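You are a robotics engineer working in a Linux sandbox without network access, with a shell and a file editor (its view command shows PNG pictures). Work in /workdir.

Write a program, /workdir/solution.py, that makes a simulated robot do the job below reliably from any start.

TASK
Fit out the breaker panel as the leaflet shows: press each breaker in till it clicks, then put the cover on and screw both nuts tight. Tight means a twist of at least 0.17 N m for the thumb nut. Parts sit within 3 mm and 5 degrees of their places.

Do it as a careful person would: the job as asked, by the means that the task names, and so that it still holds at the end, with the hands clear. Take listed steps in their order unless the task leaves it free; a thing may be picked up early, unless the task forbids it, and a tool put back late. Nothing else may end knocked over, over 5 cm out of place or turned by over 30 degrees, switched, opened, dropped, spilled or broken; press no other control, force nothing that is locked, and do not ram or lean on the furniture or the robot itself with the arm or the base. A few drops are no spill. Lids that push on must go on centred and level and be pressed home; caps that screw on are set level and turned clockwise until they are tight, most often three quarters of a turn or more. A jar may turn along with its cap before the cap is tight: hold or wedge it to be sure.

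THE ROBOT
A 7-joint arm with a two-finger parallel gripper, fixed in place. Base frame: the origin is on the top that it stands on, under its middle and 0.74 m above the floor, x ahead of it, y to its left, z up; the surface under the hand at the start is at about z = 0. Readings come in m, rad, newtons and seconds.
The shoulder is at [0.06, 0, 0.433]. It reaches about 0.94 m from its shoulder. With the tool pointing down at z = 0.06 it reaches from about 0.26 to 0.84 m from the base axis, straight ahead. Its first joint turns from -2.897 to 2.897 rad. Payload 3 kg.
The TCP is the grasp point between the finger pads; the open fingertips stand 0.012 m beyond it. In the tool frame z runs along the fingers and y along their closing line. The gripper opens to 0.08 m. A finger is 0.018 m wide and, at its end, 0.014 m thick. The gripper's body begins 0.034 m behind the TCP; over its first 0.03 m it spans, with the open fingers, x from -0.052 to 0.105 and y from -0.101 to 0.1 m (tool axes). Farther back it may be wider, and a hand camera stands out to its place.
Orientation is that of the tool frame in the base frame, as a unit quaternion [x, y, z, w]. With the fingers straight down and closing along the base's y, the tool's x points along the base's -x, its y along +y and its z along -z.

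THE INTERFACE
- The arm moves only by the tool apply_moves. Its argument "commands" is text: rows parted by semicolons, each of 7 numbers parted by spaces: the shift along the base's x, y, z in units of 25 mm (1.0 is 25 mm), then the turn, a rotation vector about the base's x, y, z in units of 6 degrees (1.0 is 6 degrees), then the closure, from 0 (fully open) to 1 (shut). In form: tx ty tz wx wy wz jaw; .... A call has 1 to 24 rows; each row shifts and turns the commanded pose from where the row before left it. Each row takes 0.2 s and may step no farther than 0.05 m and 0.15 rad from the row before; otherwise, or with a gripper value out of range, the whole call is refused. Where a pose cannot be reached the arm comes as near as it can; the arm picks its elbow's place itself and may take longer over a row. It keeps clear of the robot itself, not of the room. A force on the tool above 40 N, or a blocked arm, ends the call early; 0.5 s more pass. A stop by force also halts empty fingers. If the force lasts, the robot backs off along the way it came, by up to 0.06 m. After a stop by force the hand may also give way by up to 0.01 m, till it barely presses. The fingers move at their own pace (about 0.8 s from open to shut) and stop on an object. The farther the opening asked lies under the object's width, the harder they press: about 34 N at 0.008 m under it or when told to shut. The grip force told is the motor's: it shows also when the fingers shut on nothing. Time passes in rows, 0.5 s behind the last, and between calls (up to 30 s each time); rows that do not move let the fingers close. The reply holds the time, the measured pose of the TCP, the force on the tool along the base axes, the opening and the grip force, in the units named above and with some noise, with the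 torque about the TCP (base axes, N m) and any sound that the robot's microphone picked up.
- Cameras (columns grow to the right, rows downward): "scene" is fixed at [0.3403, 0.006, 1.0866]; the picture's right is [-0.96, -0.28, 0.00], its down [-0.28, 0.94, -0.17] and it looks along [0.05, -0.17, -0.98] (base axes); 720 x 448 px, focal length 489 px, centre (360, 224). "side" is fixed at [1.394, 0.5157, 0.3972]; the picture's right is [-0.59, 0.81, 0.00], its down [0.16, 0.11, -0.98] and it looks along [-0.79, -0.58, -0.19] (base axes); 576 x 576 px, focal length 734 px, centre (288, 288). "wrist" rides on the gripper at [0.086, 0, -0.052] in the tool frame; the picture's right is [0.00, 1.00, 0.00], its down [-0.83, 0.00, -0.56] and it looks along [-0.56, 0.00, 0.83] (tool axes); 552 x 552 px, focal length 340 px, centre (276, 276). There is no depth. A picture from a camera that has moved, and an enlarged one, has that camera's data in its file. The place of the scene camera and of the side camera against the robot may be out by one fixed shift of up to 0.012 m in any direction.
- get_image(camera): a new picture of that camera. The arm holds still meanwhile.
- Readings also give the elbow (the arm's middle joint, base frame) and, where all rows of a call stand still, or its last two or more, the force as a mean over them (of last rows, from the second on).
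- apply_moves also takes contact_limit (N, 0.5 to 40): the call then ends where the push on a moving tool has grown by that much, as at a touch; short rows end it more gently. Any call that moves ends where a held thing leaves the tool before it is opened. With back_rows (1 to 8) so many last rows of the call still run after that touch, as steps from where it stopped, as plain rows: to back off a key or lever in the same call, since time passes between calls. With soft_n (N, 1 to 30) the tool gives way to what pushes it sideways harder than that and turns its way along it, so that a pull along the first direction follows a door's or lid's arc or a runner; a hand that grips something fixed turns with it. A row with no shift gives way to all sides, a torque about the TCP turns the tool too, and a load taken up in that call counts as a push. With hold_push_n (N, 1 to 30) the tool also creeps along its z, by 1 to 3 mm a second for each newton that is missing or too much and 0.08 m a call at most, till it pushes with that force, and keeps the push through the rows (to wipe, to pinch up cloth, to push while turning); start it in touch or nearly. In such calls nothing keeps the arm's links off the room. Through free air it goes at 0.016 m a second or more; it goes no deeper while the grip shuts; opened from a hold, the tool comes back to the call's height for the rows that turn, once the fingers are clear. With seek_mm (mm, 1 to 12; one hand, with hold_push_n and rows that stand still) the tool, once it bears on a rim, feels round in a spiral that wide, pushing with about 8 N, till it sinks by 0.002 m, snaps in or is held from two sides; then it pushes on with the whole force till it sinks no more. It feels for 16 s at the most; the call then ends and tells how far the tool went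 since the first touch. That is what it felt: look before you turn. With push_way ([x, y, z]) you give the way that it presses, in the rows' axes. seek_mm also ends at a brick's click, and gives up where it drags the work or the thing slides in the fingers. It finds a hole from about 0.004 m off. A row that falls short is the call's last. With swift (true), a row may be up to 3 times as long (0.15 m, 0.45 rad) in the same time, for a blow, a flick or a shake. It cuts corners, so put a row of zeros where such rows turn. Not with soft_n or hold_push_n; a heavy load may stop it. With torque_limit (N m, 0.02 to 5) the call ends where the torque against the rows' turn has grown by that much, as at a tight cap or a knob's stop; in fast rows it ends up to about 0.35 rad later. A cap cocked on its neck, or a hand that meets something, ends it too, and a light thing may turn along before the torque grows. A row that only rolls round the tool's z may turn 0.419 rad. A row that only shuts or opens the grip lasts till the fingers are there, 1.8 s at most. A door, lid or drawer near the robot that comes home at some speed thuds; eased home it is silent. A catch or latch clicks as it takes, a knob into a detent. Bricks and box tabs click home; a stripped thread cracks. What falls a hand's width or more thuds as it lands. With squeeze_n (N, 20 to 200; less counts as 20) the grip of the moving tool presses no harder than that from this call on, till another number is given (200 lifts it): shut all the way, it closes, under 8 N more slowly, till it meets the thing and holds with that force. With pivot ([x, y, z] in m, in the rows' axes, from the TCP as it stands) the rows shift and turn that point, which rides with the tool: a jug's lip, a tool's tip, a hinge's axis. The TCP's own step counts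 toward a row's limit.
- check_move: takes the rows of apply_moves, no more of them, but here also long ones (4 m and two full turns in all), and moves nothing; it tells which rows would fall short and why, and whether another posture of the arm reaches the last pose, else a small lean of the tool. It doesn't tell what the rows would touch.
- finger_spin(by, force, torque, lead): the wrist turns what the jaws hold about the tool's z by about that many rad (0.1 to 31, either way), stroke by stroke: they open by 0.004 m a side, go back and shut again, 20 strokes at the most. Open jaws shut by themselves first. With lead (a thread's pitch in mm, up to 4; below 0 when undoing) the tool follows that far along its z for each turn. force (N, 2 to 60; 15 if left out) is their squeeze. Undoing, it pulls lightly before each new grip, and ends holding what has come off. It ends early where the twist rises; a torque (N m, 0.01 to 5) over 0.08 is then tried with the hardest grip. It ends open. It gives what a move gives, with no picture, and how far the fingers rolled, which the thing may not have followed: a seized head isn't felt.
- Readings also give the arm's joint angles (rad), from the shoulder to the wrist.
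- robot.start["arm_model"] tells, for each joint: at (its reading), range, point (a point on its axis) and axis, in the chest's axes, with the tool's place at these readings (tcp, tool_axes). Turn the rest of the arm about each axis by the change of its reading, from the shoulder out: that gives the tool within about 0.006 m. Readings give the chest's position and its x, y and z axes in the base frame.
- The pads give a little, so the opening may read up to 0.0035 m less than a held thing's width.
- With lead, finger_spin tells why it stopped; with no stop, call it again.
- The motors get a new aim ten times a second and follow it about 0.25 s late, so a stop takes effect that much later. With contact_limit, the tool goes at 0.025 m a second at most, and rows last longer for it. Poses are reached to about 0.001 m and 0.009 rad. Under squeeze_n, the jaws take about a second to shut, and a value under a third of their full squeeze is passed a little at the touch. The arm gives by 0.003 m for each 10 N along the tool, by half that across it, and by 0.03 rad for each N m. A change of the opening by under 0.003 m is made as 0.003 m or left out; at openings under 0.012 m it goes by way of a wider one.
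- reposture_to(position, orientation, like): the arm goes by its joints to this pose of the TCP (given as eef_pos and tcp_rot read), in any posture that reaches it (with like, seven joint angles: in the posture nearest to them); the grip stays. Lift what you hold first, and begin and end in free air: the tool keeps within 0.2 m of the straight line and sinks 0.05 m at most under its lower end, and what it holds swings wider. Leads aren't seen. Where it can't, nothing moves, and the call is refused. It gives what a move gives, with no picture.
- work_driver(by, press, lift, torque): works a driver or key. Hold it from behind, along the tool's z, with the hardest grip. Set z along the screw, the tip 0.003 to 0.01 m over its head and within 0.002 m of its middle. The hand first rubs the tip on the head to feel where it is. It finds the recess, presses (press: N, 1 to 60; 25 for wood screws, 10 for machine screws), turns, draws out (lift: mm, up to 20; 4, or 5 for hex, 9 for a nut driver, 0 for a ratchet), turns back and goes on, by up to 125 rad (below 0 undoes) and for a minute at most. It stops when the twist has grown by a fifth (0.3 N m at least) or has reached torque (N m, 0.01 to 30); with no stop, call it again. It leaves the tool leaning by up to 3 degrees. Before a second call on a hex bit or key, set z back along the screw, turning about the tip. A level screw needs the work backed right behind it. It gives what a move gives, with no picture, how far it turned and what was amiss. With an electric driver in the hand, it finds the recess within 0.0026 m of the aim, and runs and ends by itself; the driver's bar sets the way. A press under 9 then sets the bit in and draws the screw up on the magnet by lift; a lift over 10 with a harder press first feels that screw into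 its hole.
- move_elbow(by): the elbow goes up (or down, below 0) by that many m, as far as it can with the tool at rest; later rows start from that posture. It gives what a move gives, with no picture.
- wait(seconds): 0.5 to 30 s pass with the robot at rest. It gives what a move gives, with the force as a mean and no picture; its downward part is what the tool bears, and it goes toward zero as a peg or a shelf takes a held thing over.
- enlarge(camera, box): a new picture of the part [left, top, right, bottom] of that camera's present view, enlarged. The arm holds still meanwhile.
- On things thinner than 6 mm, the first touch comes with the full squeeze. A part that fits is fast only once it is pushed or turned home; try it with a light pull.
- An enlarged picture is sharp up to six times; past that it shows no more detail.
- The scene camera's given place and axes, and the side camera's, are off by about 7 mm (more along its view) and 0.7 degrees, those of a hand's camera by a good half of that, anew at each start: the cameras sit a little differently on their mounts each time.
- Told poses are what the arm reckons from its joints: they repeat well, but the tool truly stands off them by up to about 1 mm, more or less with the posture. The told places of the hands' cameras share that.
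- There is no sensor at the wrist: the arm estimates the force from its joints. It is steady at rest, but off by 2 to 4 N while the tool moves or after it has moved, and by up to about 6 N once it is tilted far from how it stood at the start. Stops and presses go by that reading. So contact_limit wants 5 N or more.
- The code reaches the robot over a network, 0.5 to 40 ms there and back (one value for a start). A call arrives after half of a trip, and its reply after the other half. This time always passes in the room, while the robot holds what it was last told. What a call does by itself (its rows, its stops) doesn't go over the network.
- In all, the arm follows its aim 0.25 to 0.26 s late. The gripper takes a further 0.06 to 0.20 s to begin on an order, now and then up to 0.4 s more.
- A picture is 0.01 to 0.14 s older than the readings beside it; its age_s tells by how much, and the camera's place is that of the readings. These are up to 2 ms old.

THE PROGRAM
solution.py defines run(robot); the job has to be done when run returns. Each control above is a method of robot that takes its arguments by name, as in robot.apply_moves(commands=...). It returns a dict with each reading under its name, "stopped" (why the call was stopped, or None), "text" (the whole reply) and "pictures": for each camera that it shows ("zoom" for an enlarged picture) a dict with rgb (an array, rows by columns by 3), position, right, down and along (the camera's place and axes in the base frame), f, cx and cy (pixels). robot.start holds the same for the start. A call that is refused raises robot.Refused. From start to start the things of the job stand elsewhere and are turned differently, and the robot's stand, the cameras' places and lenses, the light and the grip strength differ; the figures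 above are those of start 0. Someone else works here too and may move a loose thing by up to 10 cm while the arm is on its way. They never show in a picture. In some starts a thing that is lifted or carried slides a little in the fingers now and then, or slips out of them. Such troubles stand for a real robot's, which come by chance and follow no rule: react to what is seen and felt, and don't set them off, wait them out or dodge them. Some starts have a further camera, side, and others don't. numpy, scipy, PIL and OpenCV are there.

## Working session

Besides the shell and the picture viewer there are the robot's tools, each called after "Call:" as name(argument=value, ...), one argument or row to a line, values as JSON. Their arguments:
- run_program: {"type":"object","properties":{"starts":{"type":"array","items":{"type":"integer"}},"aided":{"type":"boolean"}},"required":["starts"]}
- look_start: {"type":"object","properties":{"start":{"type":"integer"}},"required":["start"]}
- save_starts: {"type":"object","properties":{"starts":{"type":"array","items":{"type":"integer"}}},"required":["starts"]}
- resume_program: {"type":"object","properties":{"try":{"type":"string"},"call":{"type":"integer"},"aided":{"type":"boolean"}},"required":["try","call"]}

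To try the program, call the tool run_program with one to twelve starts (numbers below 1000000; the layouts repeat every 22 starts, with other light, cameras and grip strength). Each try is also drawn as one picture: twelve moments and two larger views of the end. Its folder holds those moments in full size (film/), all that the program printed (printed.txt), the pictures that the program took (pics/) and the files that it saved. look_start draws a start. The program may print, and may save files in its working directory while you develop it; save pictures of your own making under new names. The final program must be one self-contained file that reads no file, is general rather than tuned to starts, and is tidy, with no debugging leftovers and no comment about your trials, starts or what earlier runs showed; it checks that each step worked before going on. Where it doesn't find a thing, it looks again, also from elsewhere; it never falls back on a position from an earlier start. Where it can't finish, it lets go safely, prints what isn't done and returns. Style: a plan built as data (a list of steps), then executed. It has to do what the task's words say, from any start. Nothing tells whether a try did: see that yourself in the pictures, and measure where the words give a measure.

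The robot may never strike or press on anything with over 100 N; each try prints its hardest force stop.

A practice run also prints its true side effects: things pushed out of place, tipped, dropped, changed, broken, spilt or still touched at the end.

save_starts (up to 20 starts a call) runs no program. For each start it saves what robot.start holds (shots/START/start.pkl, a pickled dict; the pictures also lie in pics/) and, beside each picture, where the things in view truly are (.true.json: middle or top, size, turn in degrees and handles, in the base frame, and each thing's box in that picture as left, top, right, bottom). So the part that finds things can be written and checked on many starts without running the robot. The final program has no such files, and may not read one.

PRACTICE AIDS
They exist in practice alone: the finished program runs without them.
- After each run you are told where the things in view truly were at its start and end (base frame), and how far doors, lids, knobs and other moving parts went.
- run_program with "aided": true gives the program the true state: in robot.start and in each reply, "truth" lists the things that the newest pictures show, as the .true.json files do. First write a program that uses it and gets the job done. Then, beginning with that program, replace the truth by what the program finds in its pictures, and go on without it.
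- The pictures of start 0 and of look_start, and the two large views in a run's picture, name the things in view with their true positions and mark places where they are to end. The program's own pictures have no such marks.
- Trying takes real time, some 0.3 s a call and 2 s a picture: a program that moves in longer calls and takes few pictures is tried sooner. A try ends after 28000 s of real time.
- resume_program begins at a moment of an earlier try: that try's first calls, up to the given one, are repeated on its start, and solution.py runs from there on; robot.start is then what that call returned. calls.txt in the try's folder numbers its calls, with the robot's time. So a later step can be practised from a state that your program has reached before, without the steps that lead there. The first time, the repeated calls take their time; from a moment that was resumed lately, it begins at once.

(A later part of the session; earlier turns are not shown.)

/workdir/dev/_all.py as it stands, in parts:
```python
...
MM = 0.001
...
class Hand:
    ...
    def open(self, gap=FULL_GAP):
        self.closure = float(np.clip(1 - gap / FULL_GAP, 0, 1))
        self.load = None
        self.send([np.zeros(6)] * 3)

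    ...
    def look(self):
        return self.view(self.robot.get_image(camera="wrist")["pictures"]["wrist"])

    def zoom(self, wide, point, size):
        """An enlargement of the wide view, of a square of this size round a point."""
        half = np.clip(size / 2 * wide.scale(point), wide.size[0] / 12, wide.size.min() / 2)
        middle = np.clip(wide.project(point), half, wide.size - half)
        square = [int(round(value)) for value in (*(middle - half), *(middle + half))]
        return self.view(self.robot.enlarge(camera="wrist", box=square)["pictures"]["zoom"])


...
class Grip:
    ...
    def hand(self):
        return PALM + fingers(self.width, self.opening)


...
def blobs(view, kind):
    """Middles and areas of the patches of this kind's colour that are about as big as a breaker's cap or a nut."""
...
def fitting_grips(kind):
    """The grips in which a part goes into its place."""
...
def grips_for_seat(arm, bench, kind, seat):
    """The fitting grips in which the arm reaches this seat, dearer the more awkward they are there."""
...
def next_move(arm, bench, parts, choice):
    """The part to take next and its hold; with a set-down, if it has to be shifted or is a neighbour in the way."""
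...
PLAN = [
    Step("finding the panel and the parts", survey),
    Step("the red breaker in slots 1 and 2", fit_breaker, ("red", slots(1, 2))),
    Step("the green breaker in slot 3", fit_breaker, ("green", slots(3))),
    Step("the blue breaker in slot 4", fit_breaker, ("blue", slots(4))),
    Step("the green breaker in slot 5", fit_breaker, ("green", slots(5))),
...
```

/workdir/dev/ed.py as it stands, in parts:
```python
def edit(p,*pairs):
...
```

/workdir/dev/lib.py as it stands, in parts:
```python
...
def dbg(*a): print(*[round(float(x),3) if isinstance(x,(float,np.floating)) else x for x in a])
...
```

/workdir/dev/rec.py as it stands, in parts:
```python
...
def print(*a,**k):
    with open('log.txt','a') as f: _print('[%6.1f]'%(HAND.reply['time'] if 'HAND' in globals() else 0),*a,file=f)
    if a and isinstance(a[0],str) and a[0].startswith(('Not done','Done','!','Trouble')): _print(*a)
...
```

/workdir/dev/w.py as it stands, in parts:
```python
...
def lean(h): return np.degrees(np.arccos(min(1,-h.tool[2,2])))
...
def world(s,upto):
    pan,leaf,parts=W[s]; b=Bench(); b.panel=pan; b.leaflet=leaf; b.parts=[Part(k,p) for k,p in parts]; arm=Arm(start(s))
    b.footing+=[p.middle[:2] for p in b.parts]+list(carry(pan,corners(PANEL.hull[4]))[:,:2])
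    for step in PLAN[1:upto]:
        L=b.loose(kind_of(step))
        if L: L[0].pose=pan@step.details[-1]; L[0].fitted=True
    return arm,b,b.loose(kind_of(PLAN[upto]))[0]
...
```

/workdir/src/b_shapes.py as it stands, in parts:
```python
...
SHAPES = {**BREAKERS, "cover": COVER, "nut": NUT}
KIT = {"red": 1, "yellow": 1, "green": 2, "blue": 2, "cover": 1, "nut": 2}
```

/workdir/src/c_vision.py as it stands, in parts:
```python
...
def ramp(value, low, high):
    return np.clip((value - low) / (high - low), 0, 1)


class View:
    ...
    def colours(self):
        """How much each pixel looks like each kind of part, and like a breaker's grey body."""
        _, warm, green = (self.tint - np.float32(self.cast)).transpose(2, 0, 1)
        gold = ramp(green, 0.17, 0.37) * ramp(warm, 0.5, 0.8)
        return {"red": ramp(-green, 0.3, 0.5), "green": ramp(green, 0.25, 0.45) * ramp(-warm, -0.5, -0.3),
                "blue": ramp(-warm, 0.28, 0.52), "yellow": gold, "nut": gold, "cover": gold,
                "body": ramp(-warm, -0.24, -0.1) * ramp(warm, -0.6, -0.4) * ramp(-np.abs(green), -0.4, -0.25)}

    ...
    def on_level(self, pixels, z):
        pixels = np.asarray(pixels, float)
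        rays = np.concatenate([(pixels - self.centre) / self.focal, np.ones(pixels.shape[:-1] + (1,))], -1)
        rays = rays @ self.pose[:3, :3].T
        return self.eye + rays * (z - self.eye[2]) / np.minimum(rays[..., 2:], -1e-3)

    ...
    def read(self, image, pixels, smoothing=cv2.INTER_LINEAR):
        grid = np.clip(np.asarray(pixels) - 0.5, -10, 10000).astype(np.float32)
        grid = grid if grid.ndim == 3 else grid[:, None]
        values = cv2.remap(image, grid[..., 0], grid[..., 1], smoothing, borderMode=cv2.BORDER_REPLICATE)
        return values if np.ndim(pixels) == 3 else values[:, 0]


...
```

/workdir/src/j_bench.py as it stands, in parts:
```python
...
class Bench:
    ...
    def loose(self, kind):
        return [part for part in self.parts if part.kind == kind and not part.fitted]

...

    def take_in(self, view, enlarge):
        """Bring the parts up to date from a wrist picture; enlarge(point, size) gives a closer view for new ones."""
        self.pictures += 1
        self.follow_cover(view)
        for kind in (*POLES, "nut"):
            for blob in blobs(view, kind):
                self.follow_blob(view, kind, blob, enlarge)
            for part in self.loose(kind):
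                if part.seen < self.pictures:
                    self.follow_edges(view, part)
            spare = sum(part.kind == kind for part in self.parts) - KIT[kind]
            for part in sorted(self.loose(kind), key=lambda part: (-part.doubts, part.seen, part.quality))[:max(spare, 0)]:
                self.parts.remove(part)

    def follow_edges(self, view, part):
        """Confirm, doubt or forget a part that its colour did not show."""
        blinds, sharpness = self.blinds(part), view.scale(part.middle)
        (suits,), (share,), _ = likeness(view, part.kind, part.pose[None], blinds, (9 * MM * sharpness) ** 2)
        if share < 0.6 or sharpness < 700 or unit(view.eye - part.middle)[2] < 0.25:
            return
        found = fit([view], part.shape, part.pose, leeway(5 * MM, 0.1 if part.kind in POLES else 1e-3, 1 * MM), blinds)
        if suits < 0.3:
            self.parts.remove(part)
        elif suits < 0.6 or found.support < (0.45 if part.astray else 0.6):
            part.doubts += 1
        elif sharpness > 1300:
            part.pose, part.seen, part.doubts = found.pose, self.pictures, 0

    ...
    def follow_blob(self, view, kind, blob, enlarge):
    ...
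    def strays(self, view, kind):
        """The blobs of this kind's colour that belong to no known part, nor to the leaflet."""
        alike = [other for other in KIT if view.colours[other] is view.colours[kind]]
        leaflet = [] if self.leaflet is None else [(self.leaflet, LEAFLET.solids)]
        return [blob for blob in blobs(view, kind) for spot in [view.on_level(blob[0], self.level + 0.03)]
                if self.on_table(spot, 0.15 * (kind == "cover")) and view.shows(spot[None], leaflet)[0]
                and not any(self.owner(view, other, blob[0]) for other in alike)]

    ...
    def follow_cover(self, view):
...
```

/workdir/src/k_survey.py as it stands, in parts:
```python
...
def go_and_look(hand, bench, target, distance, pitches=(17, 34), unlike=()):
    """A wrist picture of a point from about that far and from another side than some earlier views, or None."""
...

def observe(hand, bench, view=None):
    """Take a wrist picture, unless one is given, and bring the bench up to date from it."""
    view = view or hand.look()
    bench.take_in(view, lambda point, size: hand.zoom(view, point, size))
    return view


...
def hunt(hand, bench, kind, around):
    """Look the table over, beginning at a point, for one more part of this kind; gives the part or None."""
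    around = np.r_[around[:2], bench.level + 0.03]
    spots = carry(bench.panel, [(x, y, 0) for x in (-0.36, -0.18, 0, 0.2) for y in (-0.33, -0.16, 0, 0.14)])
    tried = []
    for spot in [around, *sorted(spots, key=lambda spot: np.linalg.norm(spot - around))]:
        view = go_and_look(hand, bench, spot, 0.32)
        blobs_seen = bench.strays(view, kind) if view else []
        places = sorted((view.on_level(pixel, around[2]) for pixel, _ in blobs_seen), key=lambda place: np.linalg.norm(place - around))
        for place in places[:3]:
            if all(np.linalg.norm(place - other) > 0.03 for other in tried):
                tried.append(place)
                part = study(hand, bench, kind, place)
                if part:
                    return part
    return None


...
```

```bash
cd /workdir && cat src/l_plan.py src/m_carry.py
```

```text
# ---------------------------------------------------------------- choosing grips and places

LIFT = 50 * MM


@dataclass
class Hold:
    """A grip on a part at some pose, with the posture that reaches it."""
    grip: Grip
    pose: np.ndarray
    cost: float
    joints: np.ndarray = None
    roll: float = 0.0      # of the closing line against the part, which comes into line as the fingers shut

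    @property
    def tool(self):
        return self.pose @ self.grip.pose @ turn(X, self.roll) if self.roll else self.pose @ self.grip.pose


@dataclass
class Manner:
    """How freely the fingers go round a part."""
    play: float
    margin: float
    rolls: tuple = (0.0,)


EASY = Manner(14 * MM, 2.5 * MM)
MANNERS = [EASY, Manner(7 * MM, 0.8 * MM), Manner(14 * MM, 1.5 * MM, (-10 * DEG, -5 * DEG, 5 * DEG, 10 * DEG))]


def one_for_each_direction(holds):
    best = {}
    for hold in sorted(holds, key=lambda hold: hold.cost):
        best.setdefault((hold.grip.width, hold.roll, *hold.grip.pose[:3, 1:3].round(2).flat), hold)
    return list(best.values())


def fitting_grips(kind):
    """The grips in which a part goes into its place."""
    if kind == "cover":
        holds = one_for_each_direction(Hold(grip, np.eye(4), grip.cost) for grip in grips(kind) if grip.pose[2, 2] < -0.8)
        return [replace(hold.grip, cost=hold.cost + 4 * (1 + hold.tool[2, 2])) for hold in holds]
    if kind == "nut":
        return [grip for grip in grips(kind) if grip.pose[2, 2] < -0.999]
    return [Grip(shift(z=SHOULDER_Z + TIP + 2.5 * MM) @ turn(Z, yaw) @ DOWN, 44 * MM, cost)
            for yaw, cost in ((np.pi, 0), (0, 0.5))]


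def standing_grips(choice, rest):
    """Those of the grips in which a part can be set down in this way of lying."""
    return [grip for grip in choice if rest[2, :3] @ grip.pose[:3, 2] < -0.3 and lowest(rest @ grip.pose, grip.hand)[0] > 2.5 * MM]


@cache
def turning_grips(kind, way):
    return standing_grips(grips(kind), rests(kind)[way])


def righting_grips(kind, way):
    """The best grips that take a part from this way of lying and can stand it upright, or a nut more nearly so."""
    rest, best = rests(kind)[way], {}
    choice = standing_grips(turning_grips(kind, 0 if kind in POLES else way), rest)
    for grip in sorted(choice, key=lambda grip: grip.cost + 2 * grip.pose[2, 2]):
        if grip.width < 70 * MM and rest[2, :3] @ grip.pose[:3, 2] < -0.6:
            best.setdefault(tuple(np.sign(grip.pose[:3, 1].round(1))), grip)
    return list(best.values())


def lowest(tools, solids):
    points = np.concatenate([corners(solid) for solid in solids])
    tools = np.reshape(tools, (-1, 4, 4))
    return (tools[:, 2, :3] @ points.T).min(1) + tools[:, 2, 3]


def with_room(holds, obstacles, level, margin=EASY.margin):
    """The holds that leave the hand clear, there and on its ways in and out, dearer the tighter they are."""
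    clear = []
    for opening in {(hold.grip.width, hold.grip.play) for hold in holds}:
        group = [hold for hold in holds if (hold.grip.width, hold.grip.play) == opening]
        hand, tools = group[0].grip.hand, np.array([hold.tool for hold in group])
        height = lowest(tools, hand) - level
        room = np.where((height > 2.2 * MM) & (tools[:, 2, 2] < -0.3), FAR, 0)
        for before, after, spare in ((np.eye(4), np.eye(4), 0), (np.eye(4), shift(z=-HOVER), 2 * margin),
                                     (np.eye(4), shift(z=-HOVER / 3), 0), (shift(z=LIFT), np.eye(4), margin)):
            some = room > margin
            room[some] = np.minimum(room[some], obstacles.clearance(before @ tools[some] @ after, hand) - spare)
        clear += [replace(hold, cost=hold.cost + 2 * ramp(-gap, -12 * MM, 0) ** 2 + 0.5 * ramp(-low, -5 * MM, -2 * MM))
                  for hold, gap, low in zip(group, room, height) if gap > margin]
    return sorted(clear, key=lambda hold: hold.cost)


def in_reach(arm, holds, obstacles):
    """The holds that the arm reaches, with their postures, dearer the more awkward those are."""
    if not holds:
        return []
    tools = np.array([hold.tool for hold in holds])
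    joints, strain = arm.postures(tools, obstacles, onward=(tools @ shift(z=-HOVER), shift(z=LIFT) @ tools))
    return sorted((replace(hold, cost=hold.cost + extra, joints=posture)
                   for hold, posture, extra in zip(holds, joints, strain) if np.isfinite(extra)), key=lambda hold: hold.cost)


def holds_on(arm, bench, part, choice, manner):
    """How the part can be taken where it lies: the best hold for each direction of the hand."""
    holds = [Hold(replace(grip, play=manner.play), part.pose, grip.cost + 10 * abs(roll), roll=roll)
             for grip in choice for roll in manner.rolls
             if part.pose[2, :3] @ grip.pose[:3, 2] < -0.55 and not (roll and grip.width + manner.play > FULL_GAP)]
    spare = arm.spare_reach(np.reshape([hold.tool for hold in holds], (-1, 4, 4)))
    holds = [replace(hold, cost=hold.cost + 2 * ramp(-reach, -20 * MM, 0)) for hold, reach in zip(holds, spare) if reach > 2.5 * MM]
    holds = with_room(holds, bench.obstacles(part, table=False), bench.level, manner.margin)
    return in_reach(arm, one_for_each_direction(holds), bench.obstacles(part))


def grips_for_seat(arm, bench, kind, seat):
    """The fitting grips in which the arm reaches this seat, dearer the more awkward they are there."""
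    if kind == "nut":
        return fitting_grips(kind)
    obstacles = bench.obstacles(*bench.loose(kind))
    holds = [Hold(grip, bench.panel @ seat, grip.cost) for grip in fitting_grips(kind)]
    holds = [hold for hold in holds if obstacles.clearance(hold.tool, hold.grip.hand)[0] > 1.5 * MM]
    return [replace(hold.grip, cost=hold.cost) for hold in in_reach(arm, holds, obstacles)]


def free_spots(arm, bench, part, shun=None):
    """Roomy places on the table, apart from each other, that the arm reaches with ease."""
    grid = carry(bench.panel, [(x, y, 0.012) for x in np.arange(-0.36, 0.3, 0.015) for y in np.arange(-0.33, 0.2, 0.015)])
    grid = grid[Delaunay(bench.footing).find_simplex(grid[:, :2]) >= 0]
    obstacles = bench.obstacles(part, table=False)
    room = np.minimum(*(obstacles.distances(grid + rise * Z).min(1) for rise in (0, 0.04)))
    radius = np.linalg.norm(grid[:, :2] - arm.points[0][:2], axis=1)
    cost = 40 * np.maximum(0.14 - room, 0) + 10 * np.maximum(np.abs(radius - 0.5) - 0.08, 0)
    cost += np.linalg.norm(grid - part.middle, axis=1)
    cost[room < (0.04 if part.kind == "nut" else 0.062)] = np.inf
    if shun is not None:
        cost[np.linalg.norm(grid - shun, axis=1) < 0.17] = np.inf
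    spots = []
    while len(spots) < 8 and np.isfinite(cost.min()):
        spots.append((shift(*grid[cost.argmin(), :2], bench.level), cost.min()))
        cost[np.linalg.norm(grid - grid[cost.argmin()], axis=1) < 0.05] = np.inf
    return spots


def best_set_down(arm, bench, part, picks, rest, onward, shun=None):
    """The best pair of holds that puts the part down in that rest where one of the onward grips can take it."""
    things, obstacles = bench.obstacles(part, table=False), bench.obstacles(part)
    picks = [pick for pick in picks if standing_grips([pick.grip], rest)][:6]
    if not picks:
        return None
    poses = [(spot @ turn(Z, yaw * DEG) @ rest, cost) for spot, cost in free_spots(arm, bench, part, shun) for yaw in range(0, 360, 20)]
    takes = with_room([Hold(grip, pose, cost + grip.cost) for pose, cost in poses for grip in onward], things, bench.level)
    takes = list({id(hold.pose): hold for hold in reversed(in_reach(arm, takes[:160], obstacles))}.values())
    pick_of = {id(pick.grip): pick for pick in picks}
    puts = with_room([Hold(pick.grip, take.pose, pick.cost + take.cost + 0.5 * apart(pick.pose, take.pose)[1])
                      for pick in picks for take in takes], things, bench.level)
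    for first in range(0, min(len(puts), 450), 150):
        reached = in_reach(arm, puts[first:first + 150], obstacles)
        if reached:
            put = min(reached, key=lambda put: put.cost + 0.15 * np.abs(put.joints - pick_of[id(put.grip)].joints).sum())
            return pick_of[id(put.grip)], put
    return None


def plan_shift(arm, bench, part, onward, manner, upright, shun=None):
    """A pick and a set-down, either upright for one of the onward grips or lying where it can be stood up; or None."""
    ways = rests(part.kind)
    lying = sorted(range(1, len(ways)), key=lambda way: -ways[way][2, :3] @ part.pose[2, :3])[:3]
    if part.kind == "nut":
        lying = [way for way in range(1, len(ways)) if ways[way][2, 2] > part.pose[2, 2] + 0.3]
    for way in [0] if upright else lying:
        picks = holds_on(arm, bench, part, turning_grips(part.kind, way), manner)
        plan = best_set_down(arm, bench, part, picks, ways[way], righting_grips(part.kind, way) if way else onward, shun)
        if plan:
            return plan
    return None


def clear_away(arm, bench, others):
    """One of these parts, each given with a place to be shunned, with its hold and its set-down; or None."""
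    for manner, (other, place), upright in product(MANNERS, others, (True, False)):
        plan = other.kind != "cover" and plan_shift(arm, bench, other, fitting_grips(other.kind), manner, upright, place)
        if plan:
            return other, *plan
    return None


def next_move(arm, bench, parts, choice):
    """The part to take next and its hold; with a set-down, if it has to be shifted or is a neighbour in the way."""
    for manner in MANNERS:
        for part in parts:
            holds = holds_on(arm, bench, part, choice, manner)
            if holds:
                return part, holds[0], None
        for upright, part in product((True, False), parts):
            plan = part.kind != "cover" and plan_shift(arm, bench, part, choice, manner, upright)
            if plan:
                return part, *plan
    pairs = [(np.linalg.norm(other.middle - part.middle), other, part.middle) for part in parts for other in bench.parts
             if other not in parts and not other.fitted]
    return clear_away(arm, bench, [pair[1:] for pair in sorted(pairs, key=lambda pair: pair[0]) if pair[0] < 0.15])


# ---------------------------------------------------------------- taking and setting down

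def posture_near(hand, tool, joints):
    return hand.arm.solve(tool, joints, 30, 0)[0][0]


def in_fingers(view, shape, expected, downs):
    """A held part's pose in a view told in the tool's frame; it may have turned and slid in one of these directions."""

    def tried(start, slack, reach):
        return fit([view], shape, start, slack * np.repeat([MM, DEG], 3), reach=reach, pivot=np.zeros(3))

    def merit(result):
        slid, turned = apart(result.pose @ inverse(expected), np.eye(4))
        return (result.support - 0.4) * result.points ** 0.5 * (1 - 8 * slid - 0.6 * turned)

    kept = tried(expected, np.array([2, 0.5, 2, 1, 2, 1]), 1.7 * MM)
    if kept.support > 0.85:
        return kept
    slides = {tuple(np.round(down[::2] * length / 2) * 2 * MM) for down in downs for length in (-2, 0, 4, 8, 12, 17, 22)}
    moved = max((tried(shift(x, 0, z) @ turn(Y, angle * DEG) @ expected, np.array([4, 0.7, 4, 1.5, 5, 1.5]), 3 * MM)
                 for x, z in slides for angle in (-14, -7, 0, 7, 14)), key=merit)
    dbg('  slid?', kept.support, moved.support, mm(moved.pose @ inverse(expected))) if merit(moved) > merit(kept) + 1 else None
    return moved if merit(moved) > merit(kept) + 1 else kept


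def regard_load(hand):
    """Look at what is held and bring its place in the fingers up to date."""
    view, load = hand.look(), hand.load
    found = in_fingers(view.within(hand.pose), load.part.shape, load.pose, (-hand.pose[2, :3], -load.taken.tool[2, :3]))
    dbg('  in hand v', _count[0], found.support, found.points, mm(found.pose @ inverse(load.pose)), 'gap', hand.gap, hand.force)
    if found.support < 0.45:
        raise Trouble(f"the {load.part.kind} part can't be made out between the fingers")
    load.pose = found.pose
    return view


def way_up(hand, bench):
    """The shift, straight up if it may be, that takes the held part clear of what it lies on or among."""
    load, obstacles = hand.load, bench.obstacles(hand.load.part)
    slants = [np.zeros(2)] + [slope * np.array([np.cos(angle), np.sin(angle)]) for slope in (0.3, 0.7) for angle in np.arange(8) * np.pi / 4]
    choice = []
    for slant in slants:
        shifts = np.array([shift(*slant * rise, rise) for rise in np.arange(5, 125, 5) * MM])
        room = np.minimum(obstacles.clearance(shifts @ hand.pose, load.part.shape.hull, load.pose),
                          obstacles.clearance(shifts @ hand.pose, PALM + fingers(hand.gap)))
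        end = min(np.flatnonzero((room > LOAD_ROOM) & (shifts[:, 2, 3] > LIFT - MM)), default=len(shifts) - 1)
        choice.append((min(room[:end + 1].min(), -1 * MM) - 2 * MM * np.linalg.norm(slant), shifts[end]))
    return max(choice, key=lambda entry: entry[0])[1]


def pick(hand, bench, part, hold):
    """Take and lift the part, unless a look from close by shows that the hold no longer suits."""
    grip = hold.grip
    dbg('pick', part.kind, 'w', grip.width, 'lean', np.arccos(min(1, -hold.tool[2, 2])) / DEG, 'cost', hold.cost, 'play', grip.play, 'roll', hold.roll, 'at', part.middle, 'astray' * part.astray)
    hand.open(grip.opening)
    hand.travel(posture_near(hand, hold.tool @ shift(z=-HOVER), hold.joints), bench.obstacles())
    observe(hand, bench)
    dbg('  hover v', _count[0], part.seen == bench.pictures, part.quality, mm(inverse(hold.pose) @ part.pose))
    if part.seen < bench.pictures:
        look_again(hand, bench, part)
        return False
    tool = replace(hold, pose=part.pose).tool
    if not near(part.pose, hold.pose, 4 * MM, 5 * DEG) or bench.obstacles(part, table=False).clearance(tool, grip.hand)[0] < 0:
        return False
    hand.move(tool @ shift(z=-HOVER))
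    if hand.move(tool, 5 * MM, contact_limit=10):
        hand.move(tool @ shift(z=-HOVER))
        raise Lost(part, "was not reached, as the hand met something")
    hand.shut()
    dbg('  shut', hand.gap, hand.reply['gripper_force'], hand.force, mm(inverse(tool) @ hand.pose))
    if abs(hand.gap + 1 * MM - grip.width) > 3 * MM:
        hand.open(grip.opening)
        hand.move(tool @ shift(z=-HOVER))
        raise Lost(part, "is not between the fingers")
    hand.load = Load(part, inverse(grip.pose), Hold(grip, part.pose, hold.cost, hand.joints))
    if part.kind == "cover" and not bench.cover_rest:
        bench.cover_rest = [(part.pose, [COVER_REST])]
    lift = way_up(hand, bench)
    dbg('  lift', lift[:3, 3]) if lift[2, 3] > 0.051 or lift[0, 3] or lift[1, 3] else None
    if hand.move(lift @ tool, stride=8 * MM):
        hand.open(grip.opening)
        raise Lost(part, "does not come up")
    regard_load(hand)
    return True


def let_go(hand):
    load = hand.load
    hand.ease()
    load.part.pose = hand.pose @ load.pose
    hand.open(load.taken.grip.opening)


def put(hand, bench, hold):
    """Set the held part down."""
    part, taken = hand.load.part, hand.load.taken.pose
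    hand.travel(posture_near(hand, shift(z=LIFT) @ hold.tool, hold.joints), bench.obstacles(part))
    with suppress(Trouble):
        regard_load(hand)
    tool = hold.pose @ inverse(hand.load.pose)
    hand.move(shift(z=LIFT) @ tool)
    if hand.lower(shift(z=5 * MM) @ tool, 4 * MM) > 6 * MM:
        bench.bumps.append((levelled(hold.pose), [box(-30, 30, -30, 30, 0, 50)]))
        raise Trouble(f"something is in the way of setting the {part.kind} part down")
    hand.move(shift(z=-2.5 * MM) @ tool, 1.5 * MM, contact_limit=5)
    dbg('  put', (hand.pose - tool)[:3, 3] / MM, hand.force)
    let_go(hand)
    part.pose, part.astray = hold.pose, part.astray and hold.pose is taken
    hand.move(hand.pose @ shift(z=-HOVER))
    if part.astray or part.kind == "nut" and hold.pose[2, 2] < 0.99:
        look_again(hand, bench, part)
        return
    observe(hand, bench)
    dbg('  stands v', _count[0], part.seen == bench.pictures, part.quality, mm(inverse(hold.pose) @ part.pose))


def put_back(hand, bench):
    """Set the held part on a free spot if it can stand there in this grip, or else where it came from."""
    part, taken = hand.load.part, hand.load.taken
    plan = part.kind != "cover" and best_set_down(hand.arm, bench, part, [taken], rests(part.kind)[0], fitting_grips(part.kind))
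    put(hand, bench, plan[1] if plan else taken)


def fetch(hand, bench, kind, seat):
    """Get a part of this kind into the hand, held so that it can go into its seat."""
    choice, place = grips_for_seat(hand.arm, bench, kind, seat), carry(bench.panel, seat[:3, 3])
    dbg('grips for seat', [round(grip.cost, 2) for grip in choice[:6]], len(choice))
    if not choice:
        raise Trouble("its place is out of reach")
    for _ in range(12):
        if not bench.loose(kind) and not hunt(hand, bench, kind, place):
            raise Trouble(f"no loose {kind} part was found")
        intruders = bench.intruders()
        parts = sorted(intruders or bench.loose(kind), key=lambda part: np.linalg.norm(part.middle - place))
        if parts[0].kind == kind:
            move = next_move(hand.arm, bench, [part for part in parts if part.kind == kind], choice)
        else:
            move = clear_away(hand.arm, bench, [(parts[0], None)])
        if move is None:
            raise Lost(parts[0], "offers no grip within reach")
        part, hold, set_down = move
        if pick(hand, bench, part, hold):
            if set_down is None:
                return part
            put(hand, bench, set_down)
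    raise Trouble(f"the {kind} part could not be taken up")
```

```bash
cd /workdir && cat src/n_fit.py src/z_run.py; cat dev/build.py dev/rec.py dev/ed.py
```

```text
# ---------------------------------------------------------------- fitting the parts

TWIST = 0.32      # N m asked of a thumb nut; it counts as tight from about half of that


def go_over(hand, bench, seats, held, rise):
    """Bring the tool, which holds a part at that pose, over the seat that suits the arm best; gives that seat."""
    obstacles = bench.obstacles(hand.load and hand.load.part)
    tools = np.array([bench.panel @ seat @ inverse(held) for seat in seats])
    joints, strain = hand.arm.postures(tools, obstacles, onward=[shift(z=rise) @ tools])
    best = np.argmin(strain + 0.2 * np.abs(joints[:, 6] - hand.joints[6]))
    if not np.isfinite(strain[best]):
        raise Trouble("its place is out of reach in this grip")
    hand.travel(posture_near(hand, shift(z=rise) @ tools[best], joints[best]), obstacles)
    bench.sighted = bench.panel
    return seats[best]


def line_up(hand, bench, seat, rise):
    """Bring the held part over its seat, by a fresh picture of it and the panel; gives the tool's pose at the seat."""
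    view, part = regard_load(hand), hand.load.part
    blinds = [*bench.blinds(part)[2:], (hand.pose @ hand.load.pose, part.shape.solids)]
    found = fit([view], PANEL, bench.panel, leeway(1.5 * MM, 0.15 * DEG, 0.6 * MM, 0.05 * DEG), blinds, 2 * MM)
    dbg('  panel', found.support, found.points, mm(inverse(bench.panel) @ found.pose))
    if found.support > 0.8 and found.points > 100:
        bench.sighted = found.pose
    tool = bench.sighted @ seat @ inverse(hand.load.pose)
    hand.lower(shift(z=rise) @ tool, 5 * MM)
    return tool


def height_over(hand, tool):
    return hand.pose[2, 3] - tool[2, 3]


def sits(part, goal):
    """Whether a part is within 3 mm of its place all over."""
    hull = part.shape.hull
    outline = [(0, 0, 0), (0, 0, 0.04)] if part.kind == "nut" else corners([np.min(hull, (0, 1)), np.max(hull, (0, 1))])
    return np.linalg.norm(carry(part.pose, outline) - carry(goal, outline), axis=1).max() < 3 * MM


def confirm(hand, bench, part, seat):
    """Rise with open fingers and make sure, from there or else from several sides, that the part sits in its place."""
    goal = bench.panel @ seat
    slack = leeway(3 * MM, 1e-3, 5 * MM) if part.kind == "nut" else leeway(3 * MM, 3 * DEG, 5 * MM, 3 * DEG)
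    hand.move(shift(z=HOVER) @ hand.pose, contact_limit=10)
    found = search([hand.look()], part.shape, goal, slack, bench.blinds(part), (4,))
    dbg('after', part.kind, 'v', _count[0], found.support, found.points, mm(inverse(goal) @ found.pose))
    part.pose = found.pose
    if found.support < 0.55 or not sits(part, goal):
        part = look_again(hand, bench, part)
        if not part or not sits(part, goal):
            raise Trouble("it does not sit in its place")
    part.pose, part.fitted = goal, True


def press_in(hand, bench, seat):
    """Lower the held breaker beside its neighbour and press it onto its stab; tells whether it clicked."""
    clicks = hand.clicks
    tool = line_up(hand, bench, seat @ shift(1.2 * MM * (seat[0, 3] < 3 * PITCH)), 80 * MM)
    if hand.lower(shift(z=16 * MM) @ tool, 5 * MM) > 3 * MM:
        return False
    tool = line_up(hand, bench, seat, 13 * MM)
    hand.move(shift(z=-1 * MM) @ tool, 3 * MM, contact_limit=8)
    dbg('  touch', height_over(hand, tool) / MM, hand.force)
    for _ in range(14):
        if hand.clicks > clicks or height_over(hand, tool) > 4 * MM and hand.force[2] > 10:
            break
        if hand.send([np.r_[-1.5 * MM * Z, 0, 0, 0], np.zeros(6)]):
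            break
    dbg('  pressed', hand.clicks > clicks, height_over(hand, tool) / MM, hand.force)
    return hand.clicks > clicks


def fit_breaker(hand, bench, colour, seat):
    part = fetch(hand, bench, colour, seat)
    go_over(hand, bench, [seat], hand.load.pose, 95 * MM)
    for aside in (0, 0.6 * MM, -0.6 * MM):
        if press_in(hand, bench, seat @ shift(aside)):
            let_go(hand)
            return confirm(hand, bench, part, seat)
        hand.move(shift(z=80 * MM) @ bench.panel @ seat @ inverse(hand.load.pose), 8 * MM)
    raise Trouble("the breaker did not click in")


def fit_cover(hand, bench, seat):
    """Lower the cover over the studs and the breakers onto the rim, a little to one side wherever it catches."""
    part = bench.part_in(seat)
    if part and sits(part, bench.panel @ seat):
        part.pose, part.fitted = bench.panel @ seat, True
        return
    part = fetch(hand, bench, "cover", seat)
    go_over(hand, bench, [seat], hand.load.pose, 38 * MM)
    line_up(hand, bench, seat, 26 * MM)
    for x, y in ((0, 0), (0, 0), (0, 1), (1, 0), (-1, 0), (0, -1), (1, 1), (-1, 1), (1, -1), (-1, -1), (0, 0)):
        tool = line_up(hand, bench, seat @ shift(x * MM, y * MM), 18 * MM)
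        hand.move(shift(z=5 * MM) @ tool, 1 * MM, contact_limit=5)
        dbg('  lowered', x, y, height_over(hand, tool) / MM, hand.force)
        if height_over(hand, tool) < 8 * MM:
            break
        hand.move(shift(z=7 * MM) @ hand.pose, 3 * MM)
    hand.lower(shift(z=-2 * MM) @ tool, 1.5 * MM)
    dbg('  laid', height_over(hand, tool) / MM, hand.force)
    let_go(hand)
    confirm(hand, bench, part, seat)


def all_round(seat):
    return [seat @ turn(Z, yaw * DEG) for yaw in range(0, 360, 30)]


def start_nut(hand, bench, seat):
    """Set a nut on the tip of its stud, and keep hold of it."""
    nut = fetch(hand, bench, "nut", seat)
    seat = go_over(hand, bench, all_round(seat), hand.load.pose, 38 * MM)
    line_up(hand, bench, seat, 20 * MM)
    for _ in range(3):
        tool = line_up(hand, bench, seat, 15 * MM)
        hand.move(shift(z=-2 * MM) @ tool, 1.5 * MM, contact_limit=5)
        dbg('  nut touch', height_over(hand, tool) / MM, hand.force, mm(inverse(tool) @ hand.pose))
        if height_over(hand, tool) > 9 * MM:
            hand.send([np.zeros(6)] * 3, hold_push_n=6, seek_mm=3)
            dbg('  nut sought', height_over(hand, tool) / MM, hand.force, mm(inverse(tool) @ hand.pose))
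        if height_over(hand, tool) < 9 * MM:
            nut.pose, nut.fitted, hand.load = bench.panel @ seat, True, None
            return nut
        hand.move(shift(z=10 * MM) @ hand.pose, 3 * MM)
    raise Trouble("the nut does not go onto its stud")


def spin(hand, **options):
    """Turn a nut clockwise; tells whether its twist rose to the torque asked."""
    stopped = hand.note(hand.robot.finger_spin(lead=1, **options))
    hand.closure = 1 - hand.gap / FULL_GAP
    return "twist" in (stopped or "")


def close_in(hand, stud):
    """Set the open fingers square round the nut on a stud; gives the nut's height on it, or None if it isn't seen."""
    height = np.clip(height_over(hand, stud) - NUT_GRIP, 0, 5 * MM)
    found = search([hand.look()], NUT, stud @ shift(z=height), leeway(1 * MM, 1e-3, 6 * MM), (), (3,))
    dbg('  nut at', _count[0], found.support, mm(inverse(stud) @ found.pose))
    if found.support < 0.6 or np.linalg.norm((found.pose - stud)[:2, 3]) > 3 * MM:
        return None
    hand.lower(flat(*found.pose[:2, 3], heading(-hand.pose[:3, 0]), found.pose[2, 3] + NUT_GRIP) @ DOWN, 4 * MM)
    return found.pose[2, 3] - stud[2, 3]


def fit_nut(hand, bench, seat):
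    """Run a nut down its stud and twist it tight."""
    nut = bench.part_in(seat)
    if nut:
        nut.fitted = True
        hand.open(2 * NUT_RADIUS + 12 * MM)
        go_over(hand, bench, all_round(seat), inverse(shift(z=NUT_GRIP) @ DOWN), 55 * MM)
        if close_in(hand, bench.panel @ seat) is None:
            raise Lost(nut, "is not on its stud")
    nut = nut or start_nut(hand, bench, seat)
    for _ in range(9):
        stiff = spin(hand, by=12, force=20, torque=0.1)
        height = close_in(hand, bench.panel @ seat)
        if height is None:
            raise Trouble("the nut is not seen on its stud")
        if (stiff or height < 0.8 * MM) and spin(hand, by=3, force=60, torque=TWIST):
            if height > 2.5 * MM:
                raise Trouble("the nut jams before it is down")
            return confirm(hand, bench, nut, seat)
    raise Trouble("the nut does not get tight")


# ---------------------------------------------------------------- the plan

@dataclass
class Step:
    name: str
    action: callable
    details: tuple = ()


def slots(*numbers):
    """The seat of a breaker in these slots, in the panel's frame."""
    return shift((np.mean(numbers) - 4.5) * PITCH, 0, TRAY_Z)


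def stud_foot(side):
    return shift(*np.array(STUDS[side]) * MM, RIM_Z + PLATE)


PLAN = [
    Step("finding the panel and the parts", survey),
    Step("the red breaker in slots 1 and 2", fit_breaker, ("red", slots(1, 2))),
    Step("the green breaker in slot 3", fit_breaker, ("green", slots(3))),
    Step("the blue breaker in slot 4", fit_breaker, ("blue", slots(4))),
    Step("the green breaker in slot 5", fit_breaker, ("green", slots(5))),
    Step("the yellow breaker in slots 6 and 7", fit_breaker, ("yellow", slots(6, 7))),
    Step("the blue breaker in slot 8", fit_breaker, ("blue", slots(8))),
    Step("the cover", fit_cover, (shift(z=RIM_Z),)),
    Step("the front nut", fit_nut, (stud_foot("front"),)),
    Step("the back nut", fit_nut, (stud_foot("back"),)),
]
ATTEMPTS = 8      # for each step


def withdraw(hand, bench):
    """Rise clear of the panel and the parts."""
    if hand.pose[2, 3] < bench.level + 0.13:
        hand.move(shift(z=min(0.1, bench.level + 0.17 - hand.pose[2, 3])) @ hand.pose, 5 * MM, contact_limit=12)


def set_down_here(hand, bench):
    """Lower whatever the shut fingers hold till it bears on something, and let go."""
    hand.lower(shift(z=bench.level + TIP + 3 * MM - hand.pose[2, 3]) @ hand.pose, 3 * MM)
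    hand.ease()
    hand.open(hand.gap + 10 * MM)


def recover(hand, bench, trouble):
    """Get clear, put down what is held, and look for what is lost."""
    hand.send([np.zeros(6)] * 4)
    if not hand.load and hand.closure == 1 and hand.gap > 2 * MM:
        set_down_here(hand, bench)
    withdraw(hand, bench)
    if hand.load:
        put_back(hand, bench)
    if isinstance(trouble, Lost):
        look_again(hand, bench, trouble.part)


def carry_out(hand, bench, step):
    """Do one step, starting it afresh after each trouble; tells whether it is done."""
    trouble = None
    for _ in range(ATTEMPTS):
        try:
            if trouble:
                recover(hand, bench, trouble)
            step.action(hand, bench, *step.details)
            return True
        except Exception as error:
            print(f"Trouble with {step.name}: {error}.")
            dbg('!', __import__('traceback').format_exc()) if not isinstance(error, Trouble) else None
            trouble = error
    return False


def leave(hand, bench):
    """Leave nothing in the fingers, and the hand clear of the work."""
    with suppress(Exception):
        recover(hand, bench, None)
    with suppress(Exception):
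        if hand.load:
            set_down_here(hand, bench)
    with suppress(Exception):
        withdraw(hand, bench)


def run(robot):
    hand, bench, to_do = Hand(robot), Bench(), list(PLAN)
    while to_do and carry_out(hand, bench, to_do[0]):
        to_do.pop(0)
    leave(hand, bench)
    print(f"Not done: {', '.join(step.name for step in to_do)}." if to_do else "Done: the panel is fitted out.")
import sys,glob,re
src=''.join(open(f).read() for f in sorted(glob.glob('/workdir/src/*.py')))
if len(sys.argv)>1:
    src+='\n\n'+open('/workdir/dev/rec.py').read()
    for f in sys.argv[1:]:
        if f!='rec': src+='\n\n'+open(f).read()
else:
    src=''.join(l for l in src.splitlines(True) if not l.lstrip().startswith('dbg('))
open('/workdir/solution.py','w').write(src.rstrip()+'\n')
compile(src,'solution.py','exec')
import pickle, time
np.set_printoptions(precision=4,suppress=True,linewidth=200)
_view=Hand.view
_count=[0]
def _rec_view(self,picture):
    v=_view(self,picture)
    _count[0]+=1; v.number=_count[0]
    pickle.dump(dict(picture=dict(picture),pose=self.pose,gap=self.gap,bias=self.bias,mount=self.mount,cast=self.cast,joints=self.joints,truth=getattr(self,'_truth',None),load=self.load and (self.load.pose,self.load.part.kind,self.load.taken.grip.width),bench=getattr(self,'_bench',None) and (self._bench.panel,self._bench.leaflet,[(p.kind,p.pose,p.fitted) for p in self._bench.parts])),open('v%03d.pkl'%_count[0],'wb'))
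    return v
Hand.view=_rec_view
class _Spy:
    def __init__(s,robot,hand): s._r=robot; s._h=hand
    def __getattr__(s,n):
        a=getattr(s._r,n)
        if n in('start','Refused'): return a
        def f(**k):
            r=a(**k)
            if 'truth' in r and n in('get_image','enlarge'): s._h._truth=r['truth']
            t=r.get('text','')
            extra=[l for l in t.split('\n') if not l.startswith(('time:','eef_pos','tcp_rot','ft_force','moment','finger_gap','gripper_force','joint angles','elbow','chest','joints allow','mean force','stops so far')) and l.strip()]
            if n not in('get_image','enlarge','check_move') and (extra or r.get('stopped')): print('   [%s t=%.1f]'%(n,r.get('time',0)),' | '.join(extra),'STOPPED' if r.get('stopped') else '',r.get('ft_force'))
            return r
        return f
_init=Hand.__init__
def _rec_init(self,robot):
    _init(self,robot); self.robot=_Spy(robot,self); globals()['HAND']=self
Hand.__init__=_rec_init
_binit=Bench.__init__
def _rec_binit(self):
    _binit(self)
    if 'HAND' in globals(): HAND._bench=self
Bench.__init__=_rec_binit
_print=print
def print(*a,**k):
    with open('log.txt','a') as f: _print('[%6.1f]'%(HAND.reply['time'] if 'HAND' in globals() else 0),*a,file=f)
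    if a and isinstance(a[0],str) and a[0].startswith(('Not done','Done','!','Trouble')): _print(*a)
def mm(p): return (np.r_[p[:3,3]*1000,rotation_vector(p[:3,:3])/DEG]).round(2)
def dbg(*a): print(*[round(float(x),3) if isinstance(x,(float,np.floating)) else x for x in a])
def edit(p,*pairs):
    p='/workdir/src/'+p; s=open(p).read()
    for a,b in pairs:
        if isinstance(a,tuple):
            i=s.index(a[0]); j=s.index(a[1],i) if a[1] else len(s); s=s[:i]+b+s[j:]
        else:
            assert s.count(a)==1,(p,a,s.count(a)); s=s.replace(a,b)
    open(p,'w').write(s)
```

```bash
cd /workdir && cat dev/t_plan.py dev/w.py dev/t_any.py; cat dev/lib.py; ls runs
```

```text
exec(open('/workdir/dev/w.py').read())
for s in map(int,sys.argv[1:]):
    pan,leaf,parts=W[s]; b=Bench(); b.panel=pan; b.leaflet=leaf; b.parts=[Part(k,p) for k,p in parts]; arm=Arm(start(s))
    b.footing+=[p.middle[:2] for p in b.parts]+list(carry(pan,corners(PANEL.hull[4]))[:,:2])
    print('start',s,'leaflet',mm(inverse(pan)@leaf@inverse(LEAFLET_LEAN))[[0,1,5]])
    for step in PLAN[1:]:
        kind=kind_of(step); seat=step.details[-1]
        L=b.loose(kind)
        if not L: continue
        t0=time.time(); choice=grips_for_seat(arm,b,kind,seat); txt='%-6s'%kind; part=L[0]
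        for _ in range(5):
            mv=next_move(arm,b,sorted(L,key=lambda p:np.linalg.norm(p.middle-carry(pan,seat[:3,3]))),choice)
            if not mv: txt+=' STUCK'; break
            part,a,c=mv; d='%s(%.2f,%.2f) w%d l%d c%.1f%s%s'%(part.kind[0],*carry(inverse(pan),part.middle)[:2],a.grip.width*1000,lean(a),a.cost,' TIGHT' if a.grip.play<.01 else '',' ROLL' if a.roll else '')
            if c is None: txt+=' FIT '+d; break
            part.pose=c.pose
            txt+=' [%s -> up%s l%d c%.1f dq%.1f]'%(d,'xyz'[np.abs(part.pose[2,:3]).argmax()],lean(c),c.cost,np.abs(a.joints-c.joints).max())
        part.pose=pan@seat; part.fitted=True
        print('  ',txt,'%.1fs'%(time.time()-t0))
exec(open('/workdir/dev/lib.py').read())
import sys
W=pickle.load(open('dev/worlds.pkl','rb'))
def lean(h): return np.degrees(np.arccos(min(1,-h.tool[2,2])))
def kind_of(step): return step.details[0] if len(step.details)==2 else 'cover' if step.action is fit_cover else 'nut'
def world(s,upto):
    pan,leaf,parts=W[s]; b=Bench(); b.panel=pan; b.leaflet=leaf; b.parts=[Part(k,p) for k,p in parts]; arm=Arm(start(s))
    b.footing+=[p.middle[:2] for p in b.parts]+list(carry(pan,corners(PANEL.hull[4]))[:,:2])
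    for step in PLAN[1:upto]:
        L=b.loose(kind_of(step))
        if L: L[0].pose=pan@step.details[-1]; L[0].fitted=True
    return arm,b,b.loose(kind_of(PLAN[upto]))[0]
def plot(b,extra=(),name='v/a.png',pts=()):
    im=np.full((700,900,3),255,np.uint8); back=inverse(b.panel)
    def px(p): q=carry(back,p); return np.c_[450+q[...,0]*1000,330-q[...,1]*1000].astype(np.int32)
    for pose,solids,c in [(np.eye(4),FIXTURES[2:4],(90,90,90)),(b.panel,PANEL.hull,(0,0,0)),(b.leaflet,LEAFLET.solids,(200,150,0))]+[(p.pose,p.shape.hull,dict(red=(0,0,255),green=(0,160,0),blue=(255,0,0),yellow=(0,200,220),nut=(0,120,200),cover=(128,128,128))[p.kind]) for p in b.parts]+list(extra):
        for s in solids: cv2.polylines(im,[cv2.convexHull(px(carry(pose,corners(s))))],True,c,1)
    for r in (.3,.5,.7,.85): cv2.circle(im,tuple(int(x) for x in px(np.array([[.06,0,0]]))[0]),int(r*1000),(220,220,220),1)
    for p in pts: cv2.circle(im,tuple(int(x) for x in px(np.array([p]))[0]),3,(255,0,255),-1)
    return im
exec(open('/workdir/dev/lib.py').read())
import re,sys
quiet='-v' not in sys.argv
if quiet: dbg=lambda *a:None
kinds=sys.argv[1].split(','); tiles=[]
for s in [a for a in sys.argv[2:] if a[0]!='-']:
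    run=f'runs/026_start{s}'; V0=[load(run,k) for k in range(1,5)]; extra=[]; odd=0
    for l in open(run+'/log.txt'):
        m=re.search(r"SAMPLE (\w+) (\d+) (\d+) speed (\S+) bottom (\S+) from \[([^\]]*)\] (.*)",l)
        if not m: continue
        kind=m[1]; t=eval(m[7]); a=int(m[2])
        if not t or (kind=='nut')!=('nut' in kinds): continue
        D=[load(run,k) for k in range(a+1,a+4)]; b=bench_of(D[0]); CAST[0]=colour_cast([mkview(d,D[0]['mount']) for d in V0],b.panel); b.parts+=extra
        V=[mkview(d) for d in D]; t0=time.time(); p=b.make_out(V,kind)
        if p is None: print(s,kind,a,'NONE',t['tilt']); tiles.append(cv2.resize(V[0].rgb[...,::-1],(368,368))); continue
        if kind!='nut': extra.append(p)
        print(s,kind,a,'off',((p.middle-t['centre'])*1000).round(1),'tilt',round(np.degrees(np.arccos(p.pose[2,2]))),t['tilt'],'%.0fs'%(time.time()-t0),flush=True)
        tiles.append(cv2.resize(overlay(V[0],[(p.shape,p.pose)]),(368,368),interpolation=cv2.INTER_AREA))
while len(tiles)%4: tiles.append(0*tiles[0])
cv2.imwrite('v/any_%s.png'%sys.argv[2],np.vstack([np.hstack(tiles[k:k+4]) for k in range(0,len(tiles),4)]))
import glob,pickle,json,os,time
import numpy as np
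np.set_printoptions(precision=3,suppress=True,linewidth=200)
exec(compile(''.join(open(f).read() for f in sorted(glob.glob('/workdir/src/*.py'))),'/workdir/dev/_all.py','exec'))
open('/workdir/dev/_all.py','w').write(''.join(open(f).read() for f in sorted(glob.glob('/workdir/src/*.py'))))
def start(s): return pickle.load(open(f'/workdir/shots/{s}/start.pkl','rb'))
def truth(s):
    th={}
    for f in glob.glob(f'/workdir/shots/{s}/pics/*.true.json'):
        for t in json.load(open(f))['things']: th.setdefault((t['name'],tuple(t['centre'])),t)
    return list(th.values())
def overlay(view,items,im=None,scale=1):
    if im is None: im=cv2.resize(view.rgb[...,::-1].copy(),None,fx=scale,fy=scale,interpolation=cv2.INTER_CUBIC)
    for shape,pose in items:
        m=match_edges(view,shape,pose,2,())
        if not m: continue
        u=view.project(carry(pose,m[0]))
        for p,q,w in zip(u,m[1],m[3]):
            c=(0,255,0) if w>0.3 and np.linalg.norm(p-q)<1 else (255,0,255)
            cv2.rectangle(im,(int(p[0]*scale),int(p[1]*scale)),(int(p[0]*scale),int(p[1]*scale)+1),c,-1)
    return im
def load(run,n):
    d=pickle.load(open(f'{run}/v{n:03d}.pkl','rb')); return d
def mkview(d,mount=None):
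    v=View(d['picture'],d.get('cast',CAST[0])); v.rgb=d['picture']['rgb']; v.told=d.get('bias',np.eye(4))@v.told; v.pose=v.told@(d['mount'] if mount is None else mount)
    v.blinds=[(d['pose'],[solid+[[-1.5*MM],[1.5*MM]] for solid in fingers(d['gap'])])]
    return v
def views_of(run): return [pickle.load(open(f,'rb')) for f in sorted(glob.glob(run+'/v*.pkl'))]
SURV={int(r.split('start')[1]):r for r in sorted(glob.glob('/workdir/runs/00[89]_start*'))}
def six(m): return np.r_[m[:3,3]*1000,rotation_vector(m[:3,:3])*1000]
def mm(p): return (np.r_[p[:3,3]*1000,rotation_vector(p[:3,:3])/DEG]).round(2)
def dbg(*a): print(*[round(float(x),3) if isinstance(x,(float,np.floating)) else x for x in a])
def bench_of(d):
    b=Bench(); b.panel=d['bench'][0]; b.leaflet=d['bench'][1]; b.parts=[Part(k,p,fitted=f) for k,p,f in d['bench'][2]]; return b

CAST=[0.0]
def set_cast(run):
    V=[load(run,n) for n in range(1,6)]; e=load(run,12); CAST[0]=colour_cast([mkview(d,e['mount']) for d in V],e['bench'][0])
003_start3
004_start0
005_start0
006_start0
007_start0
008_start0
009_start1
009_start11
009_start13
009_start14
009_start15
009_start3
009_start4
009_start5
009_start8
009_start9
010_start14
011_start14
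012_start14
013_start14
014_start14
015_start14
016_start14
017_start14
018_start14
019_start14
020_start10
020_start2
020_start6
020_start7
021_start10
021_start2
021_start6
021_start7
022_start6
023_start6
024_start6
025_start0
025_start1
025_start11
025_start13
025_start2
025_start7
026_start0
026_start10
026_start14
026_start17
026_start3
026_start9
027_start14
028_start0
028_start1
028_start11
028_start3
028_start4
028_start5
```

```bash
cd /workdir && cat > /tmp/e1.py <<'EOF'
exec(open('/workdir/dev/ed.py').read())
edit('c_vision.py',('''"blue": ramp(-warm, 0.28, 0.52), "yellow": gold, "nut": gold, "cover": gold,''',
 '''"blue": ramp(-warm, 0.28, 0.52) * ramp(-green, -0.4, -0.2), "yellow": gold, "nut": gold, "cover": gold,'''))
edit('j_bench.py',
(('    def take_in(','    def follow_edges'),'''    def take_in(self, view, enlarge, kinds):
        """Bring these kinds of part up to date from a wrist picture; enlarge(point, size) gives a closer view."""
        self.pictures += 1
        for kind in kinds:
            if kind == "cover":
                self.follow_cover(view)
                continue
            for blob in blobs(view, kind):
                self.follow_blob(view, kind, blob, enlarge)
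            for part in self.loose(kind):
                if part.seen < self.pictures:
                    self.follow_edges(view, part)
        self.weed_out()

    def weed_out(self):
        """Forget the less certain of two parts in one place, and those that the kit has too few of."""
        kept = []
        for part in sorted(self.parts, key=lambda part: (not part.fitted, part.doubts, -part.seen, -part.quality)):
            double = any(np.linalg.norm(part.middle - other.middle) < 12 * MM and "cover" not in (part.kind, other.kind)
                         for other in kept)
            if part.fitted or not double and sum(other.kind == part.kind for other in kept) < KIT[part.kind]:
                kept.append(part)
        self.parts = kept

'''))
edit('k_survey.py',
('''def observe(hand, bench, view=None):
    """Take a wrist picture, unless one is given, and bring the bench up to date from it."""
    view = view or hand.look()
    bench.take_in(view, lambda point, size: hand.zoom(view, point, size))
    return view
''','''def observe(hand, bench, view, sought=None):
    """Bring the bench up to date from a wrist picture, but for a kind of part that is being sought."""
    bench.take_in(view, lambda point, size: hand.zoom(view, point, size), [kind for kind in KIT if kind != sought])
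'''),
('''        view = go_and_look(hand, bench, spot, 0.32)
        blobs_seen = bench.strays(view, kind) if view else []
        places = sorted((view.on_level(pixel, around[2]) for pixel, _ in blobs_seen), key=lambda place: np.linalg.norm(place - around))
        for place in places[:3]:
''','''        view = go_and_look(hand, bench, spot, 0.32)
        if view is None:
            continue
        observe(hand, bench, view, kind)
        places = [view.on_level(pixel, around[2]) for pixel, _ in bench.strays(view, kind)]
        for place in sorted(places, key=lambda place: np.linalg.norm(place - around))[:3]:
'''))
edit('m_carry.py',('''    observe(hand, bench)
    dbg('  hover''','''    observe(hand, bench, hand.look())
    dbg('  hover'''),('''    observe(hand, bench)
    dbg('  stands''','''    observe(hand, bench, hand.look())
    dbg('  stands'''))
edit('b_shapes.py',('KIT = {"red": 1, "yellow": 1, "green": 2, "blue": 2, "cover": 1, "nut": 2}','KIT = {"cover": 1, "red": 1, "yellow": 1, "green": 2, "blue": 2, "nut": 2}'))
EOF
python3 /tmp/e1.py && grep -n "observe(" src/*.py && cat > dev/t_cg.py <<'EOF'
exec(open('/workdir/dev/w.py').read())
for s in map(int,sys.argv[1:]):
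    arm,b,part=world(s,7); seat=PLAN[7].details[-1]
    t0=time.time(); choice=grips_for_seat(arm,b,'cover',seat)
    mv=next_move(arm,b,[part],choice)
    h=mv[1]
    print(s,len(fitting_grips('cover')),len(choice),'w',h.grip.width,'at',(h.grip.pose[:3,3]*1000).round(1),'lean',round(lean(h)),'cost %.2f'%h.cost,'%.1fs'%(time.time()-t0),flush=True)
EOF
python3 dev/t_cg.py $(seq 0 21)
```

```text
src/k_survey.py:76:def observe(hand, bench, view, sought=None):
src/k_survey.py:93:            observe(hand, bench, view)
src/k_survey.py:122:        observe(hand, bench, view, kind)
src/m_carry.py:58:    observe(hand, bench, hand.look())
src/m_carry.py:114:    observe(hand, bench, hand.look())
0 28 28 w 0.04 at [  0.  -52.   19.5] lean 10 cost 1.85 1.3s
1 28 28 w 0.04 at [  0.  -52.   19.5] lean 0 cost 1.78 0.6sTraceback (most recent call last):
  File "/workdir/dev/t_cg.py", line 3, in <module>
    arm,b,part=world(s,7); seat=PLAN[7].details[-1]
               ~~~~~^^^^^
  File "<string>", line 7, in world
KeyError: 2
```

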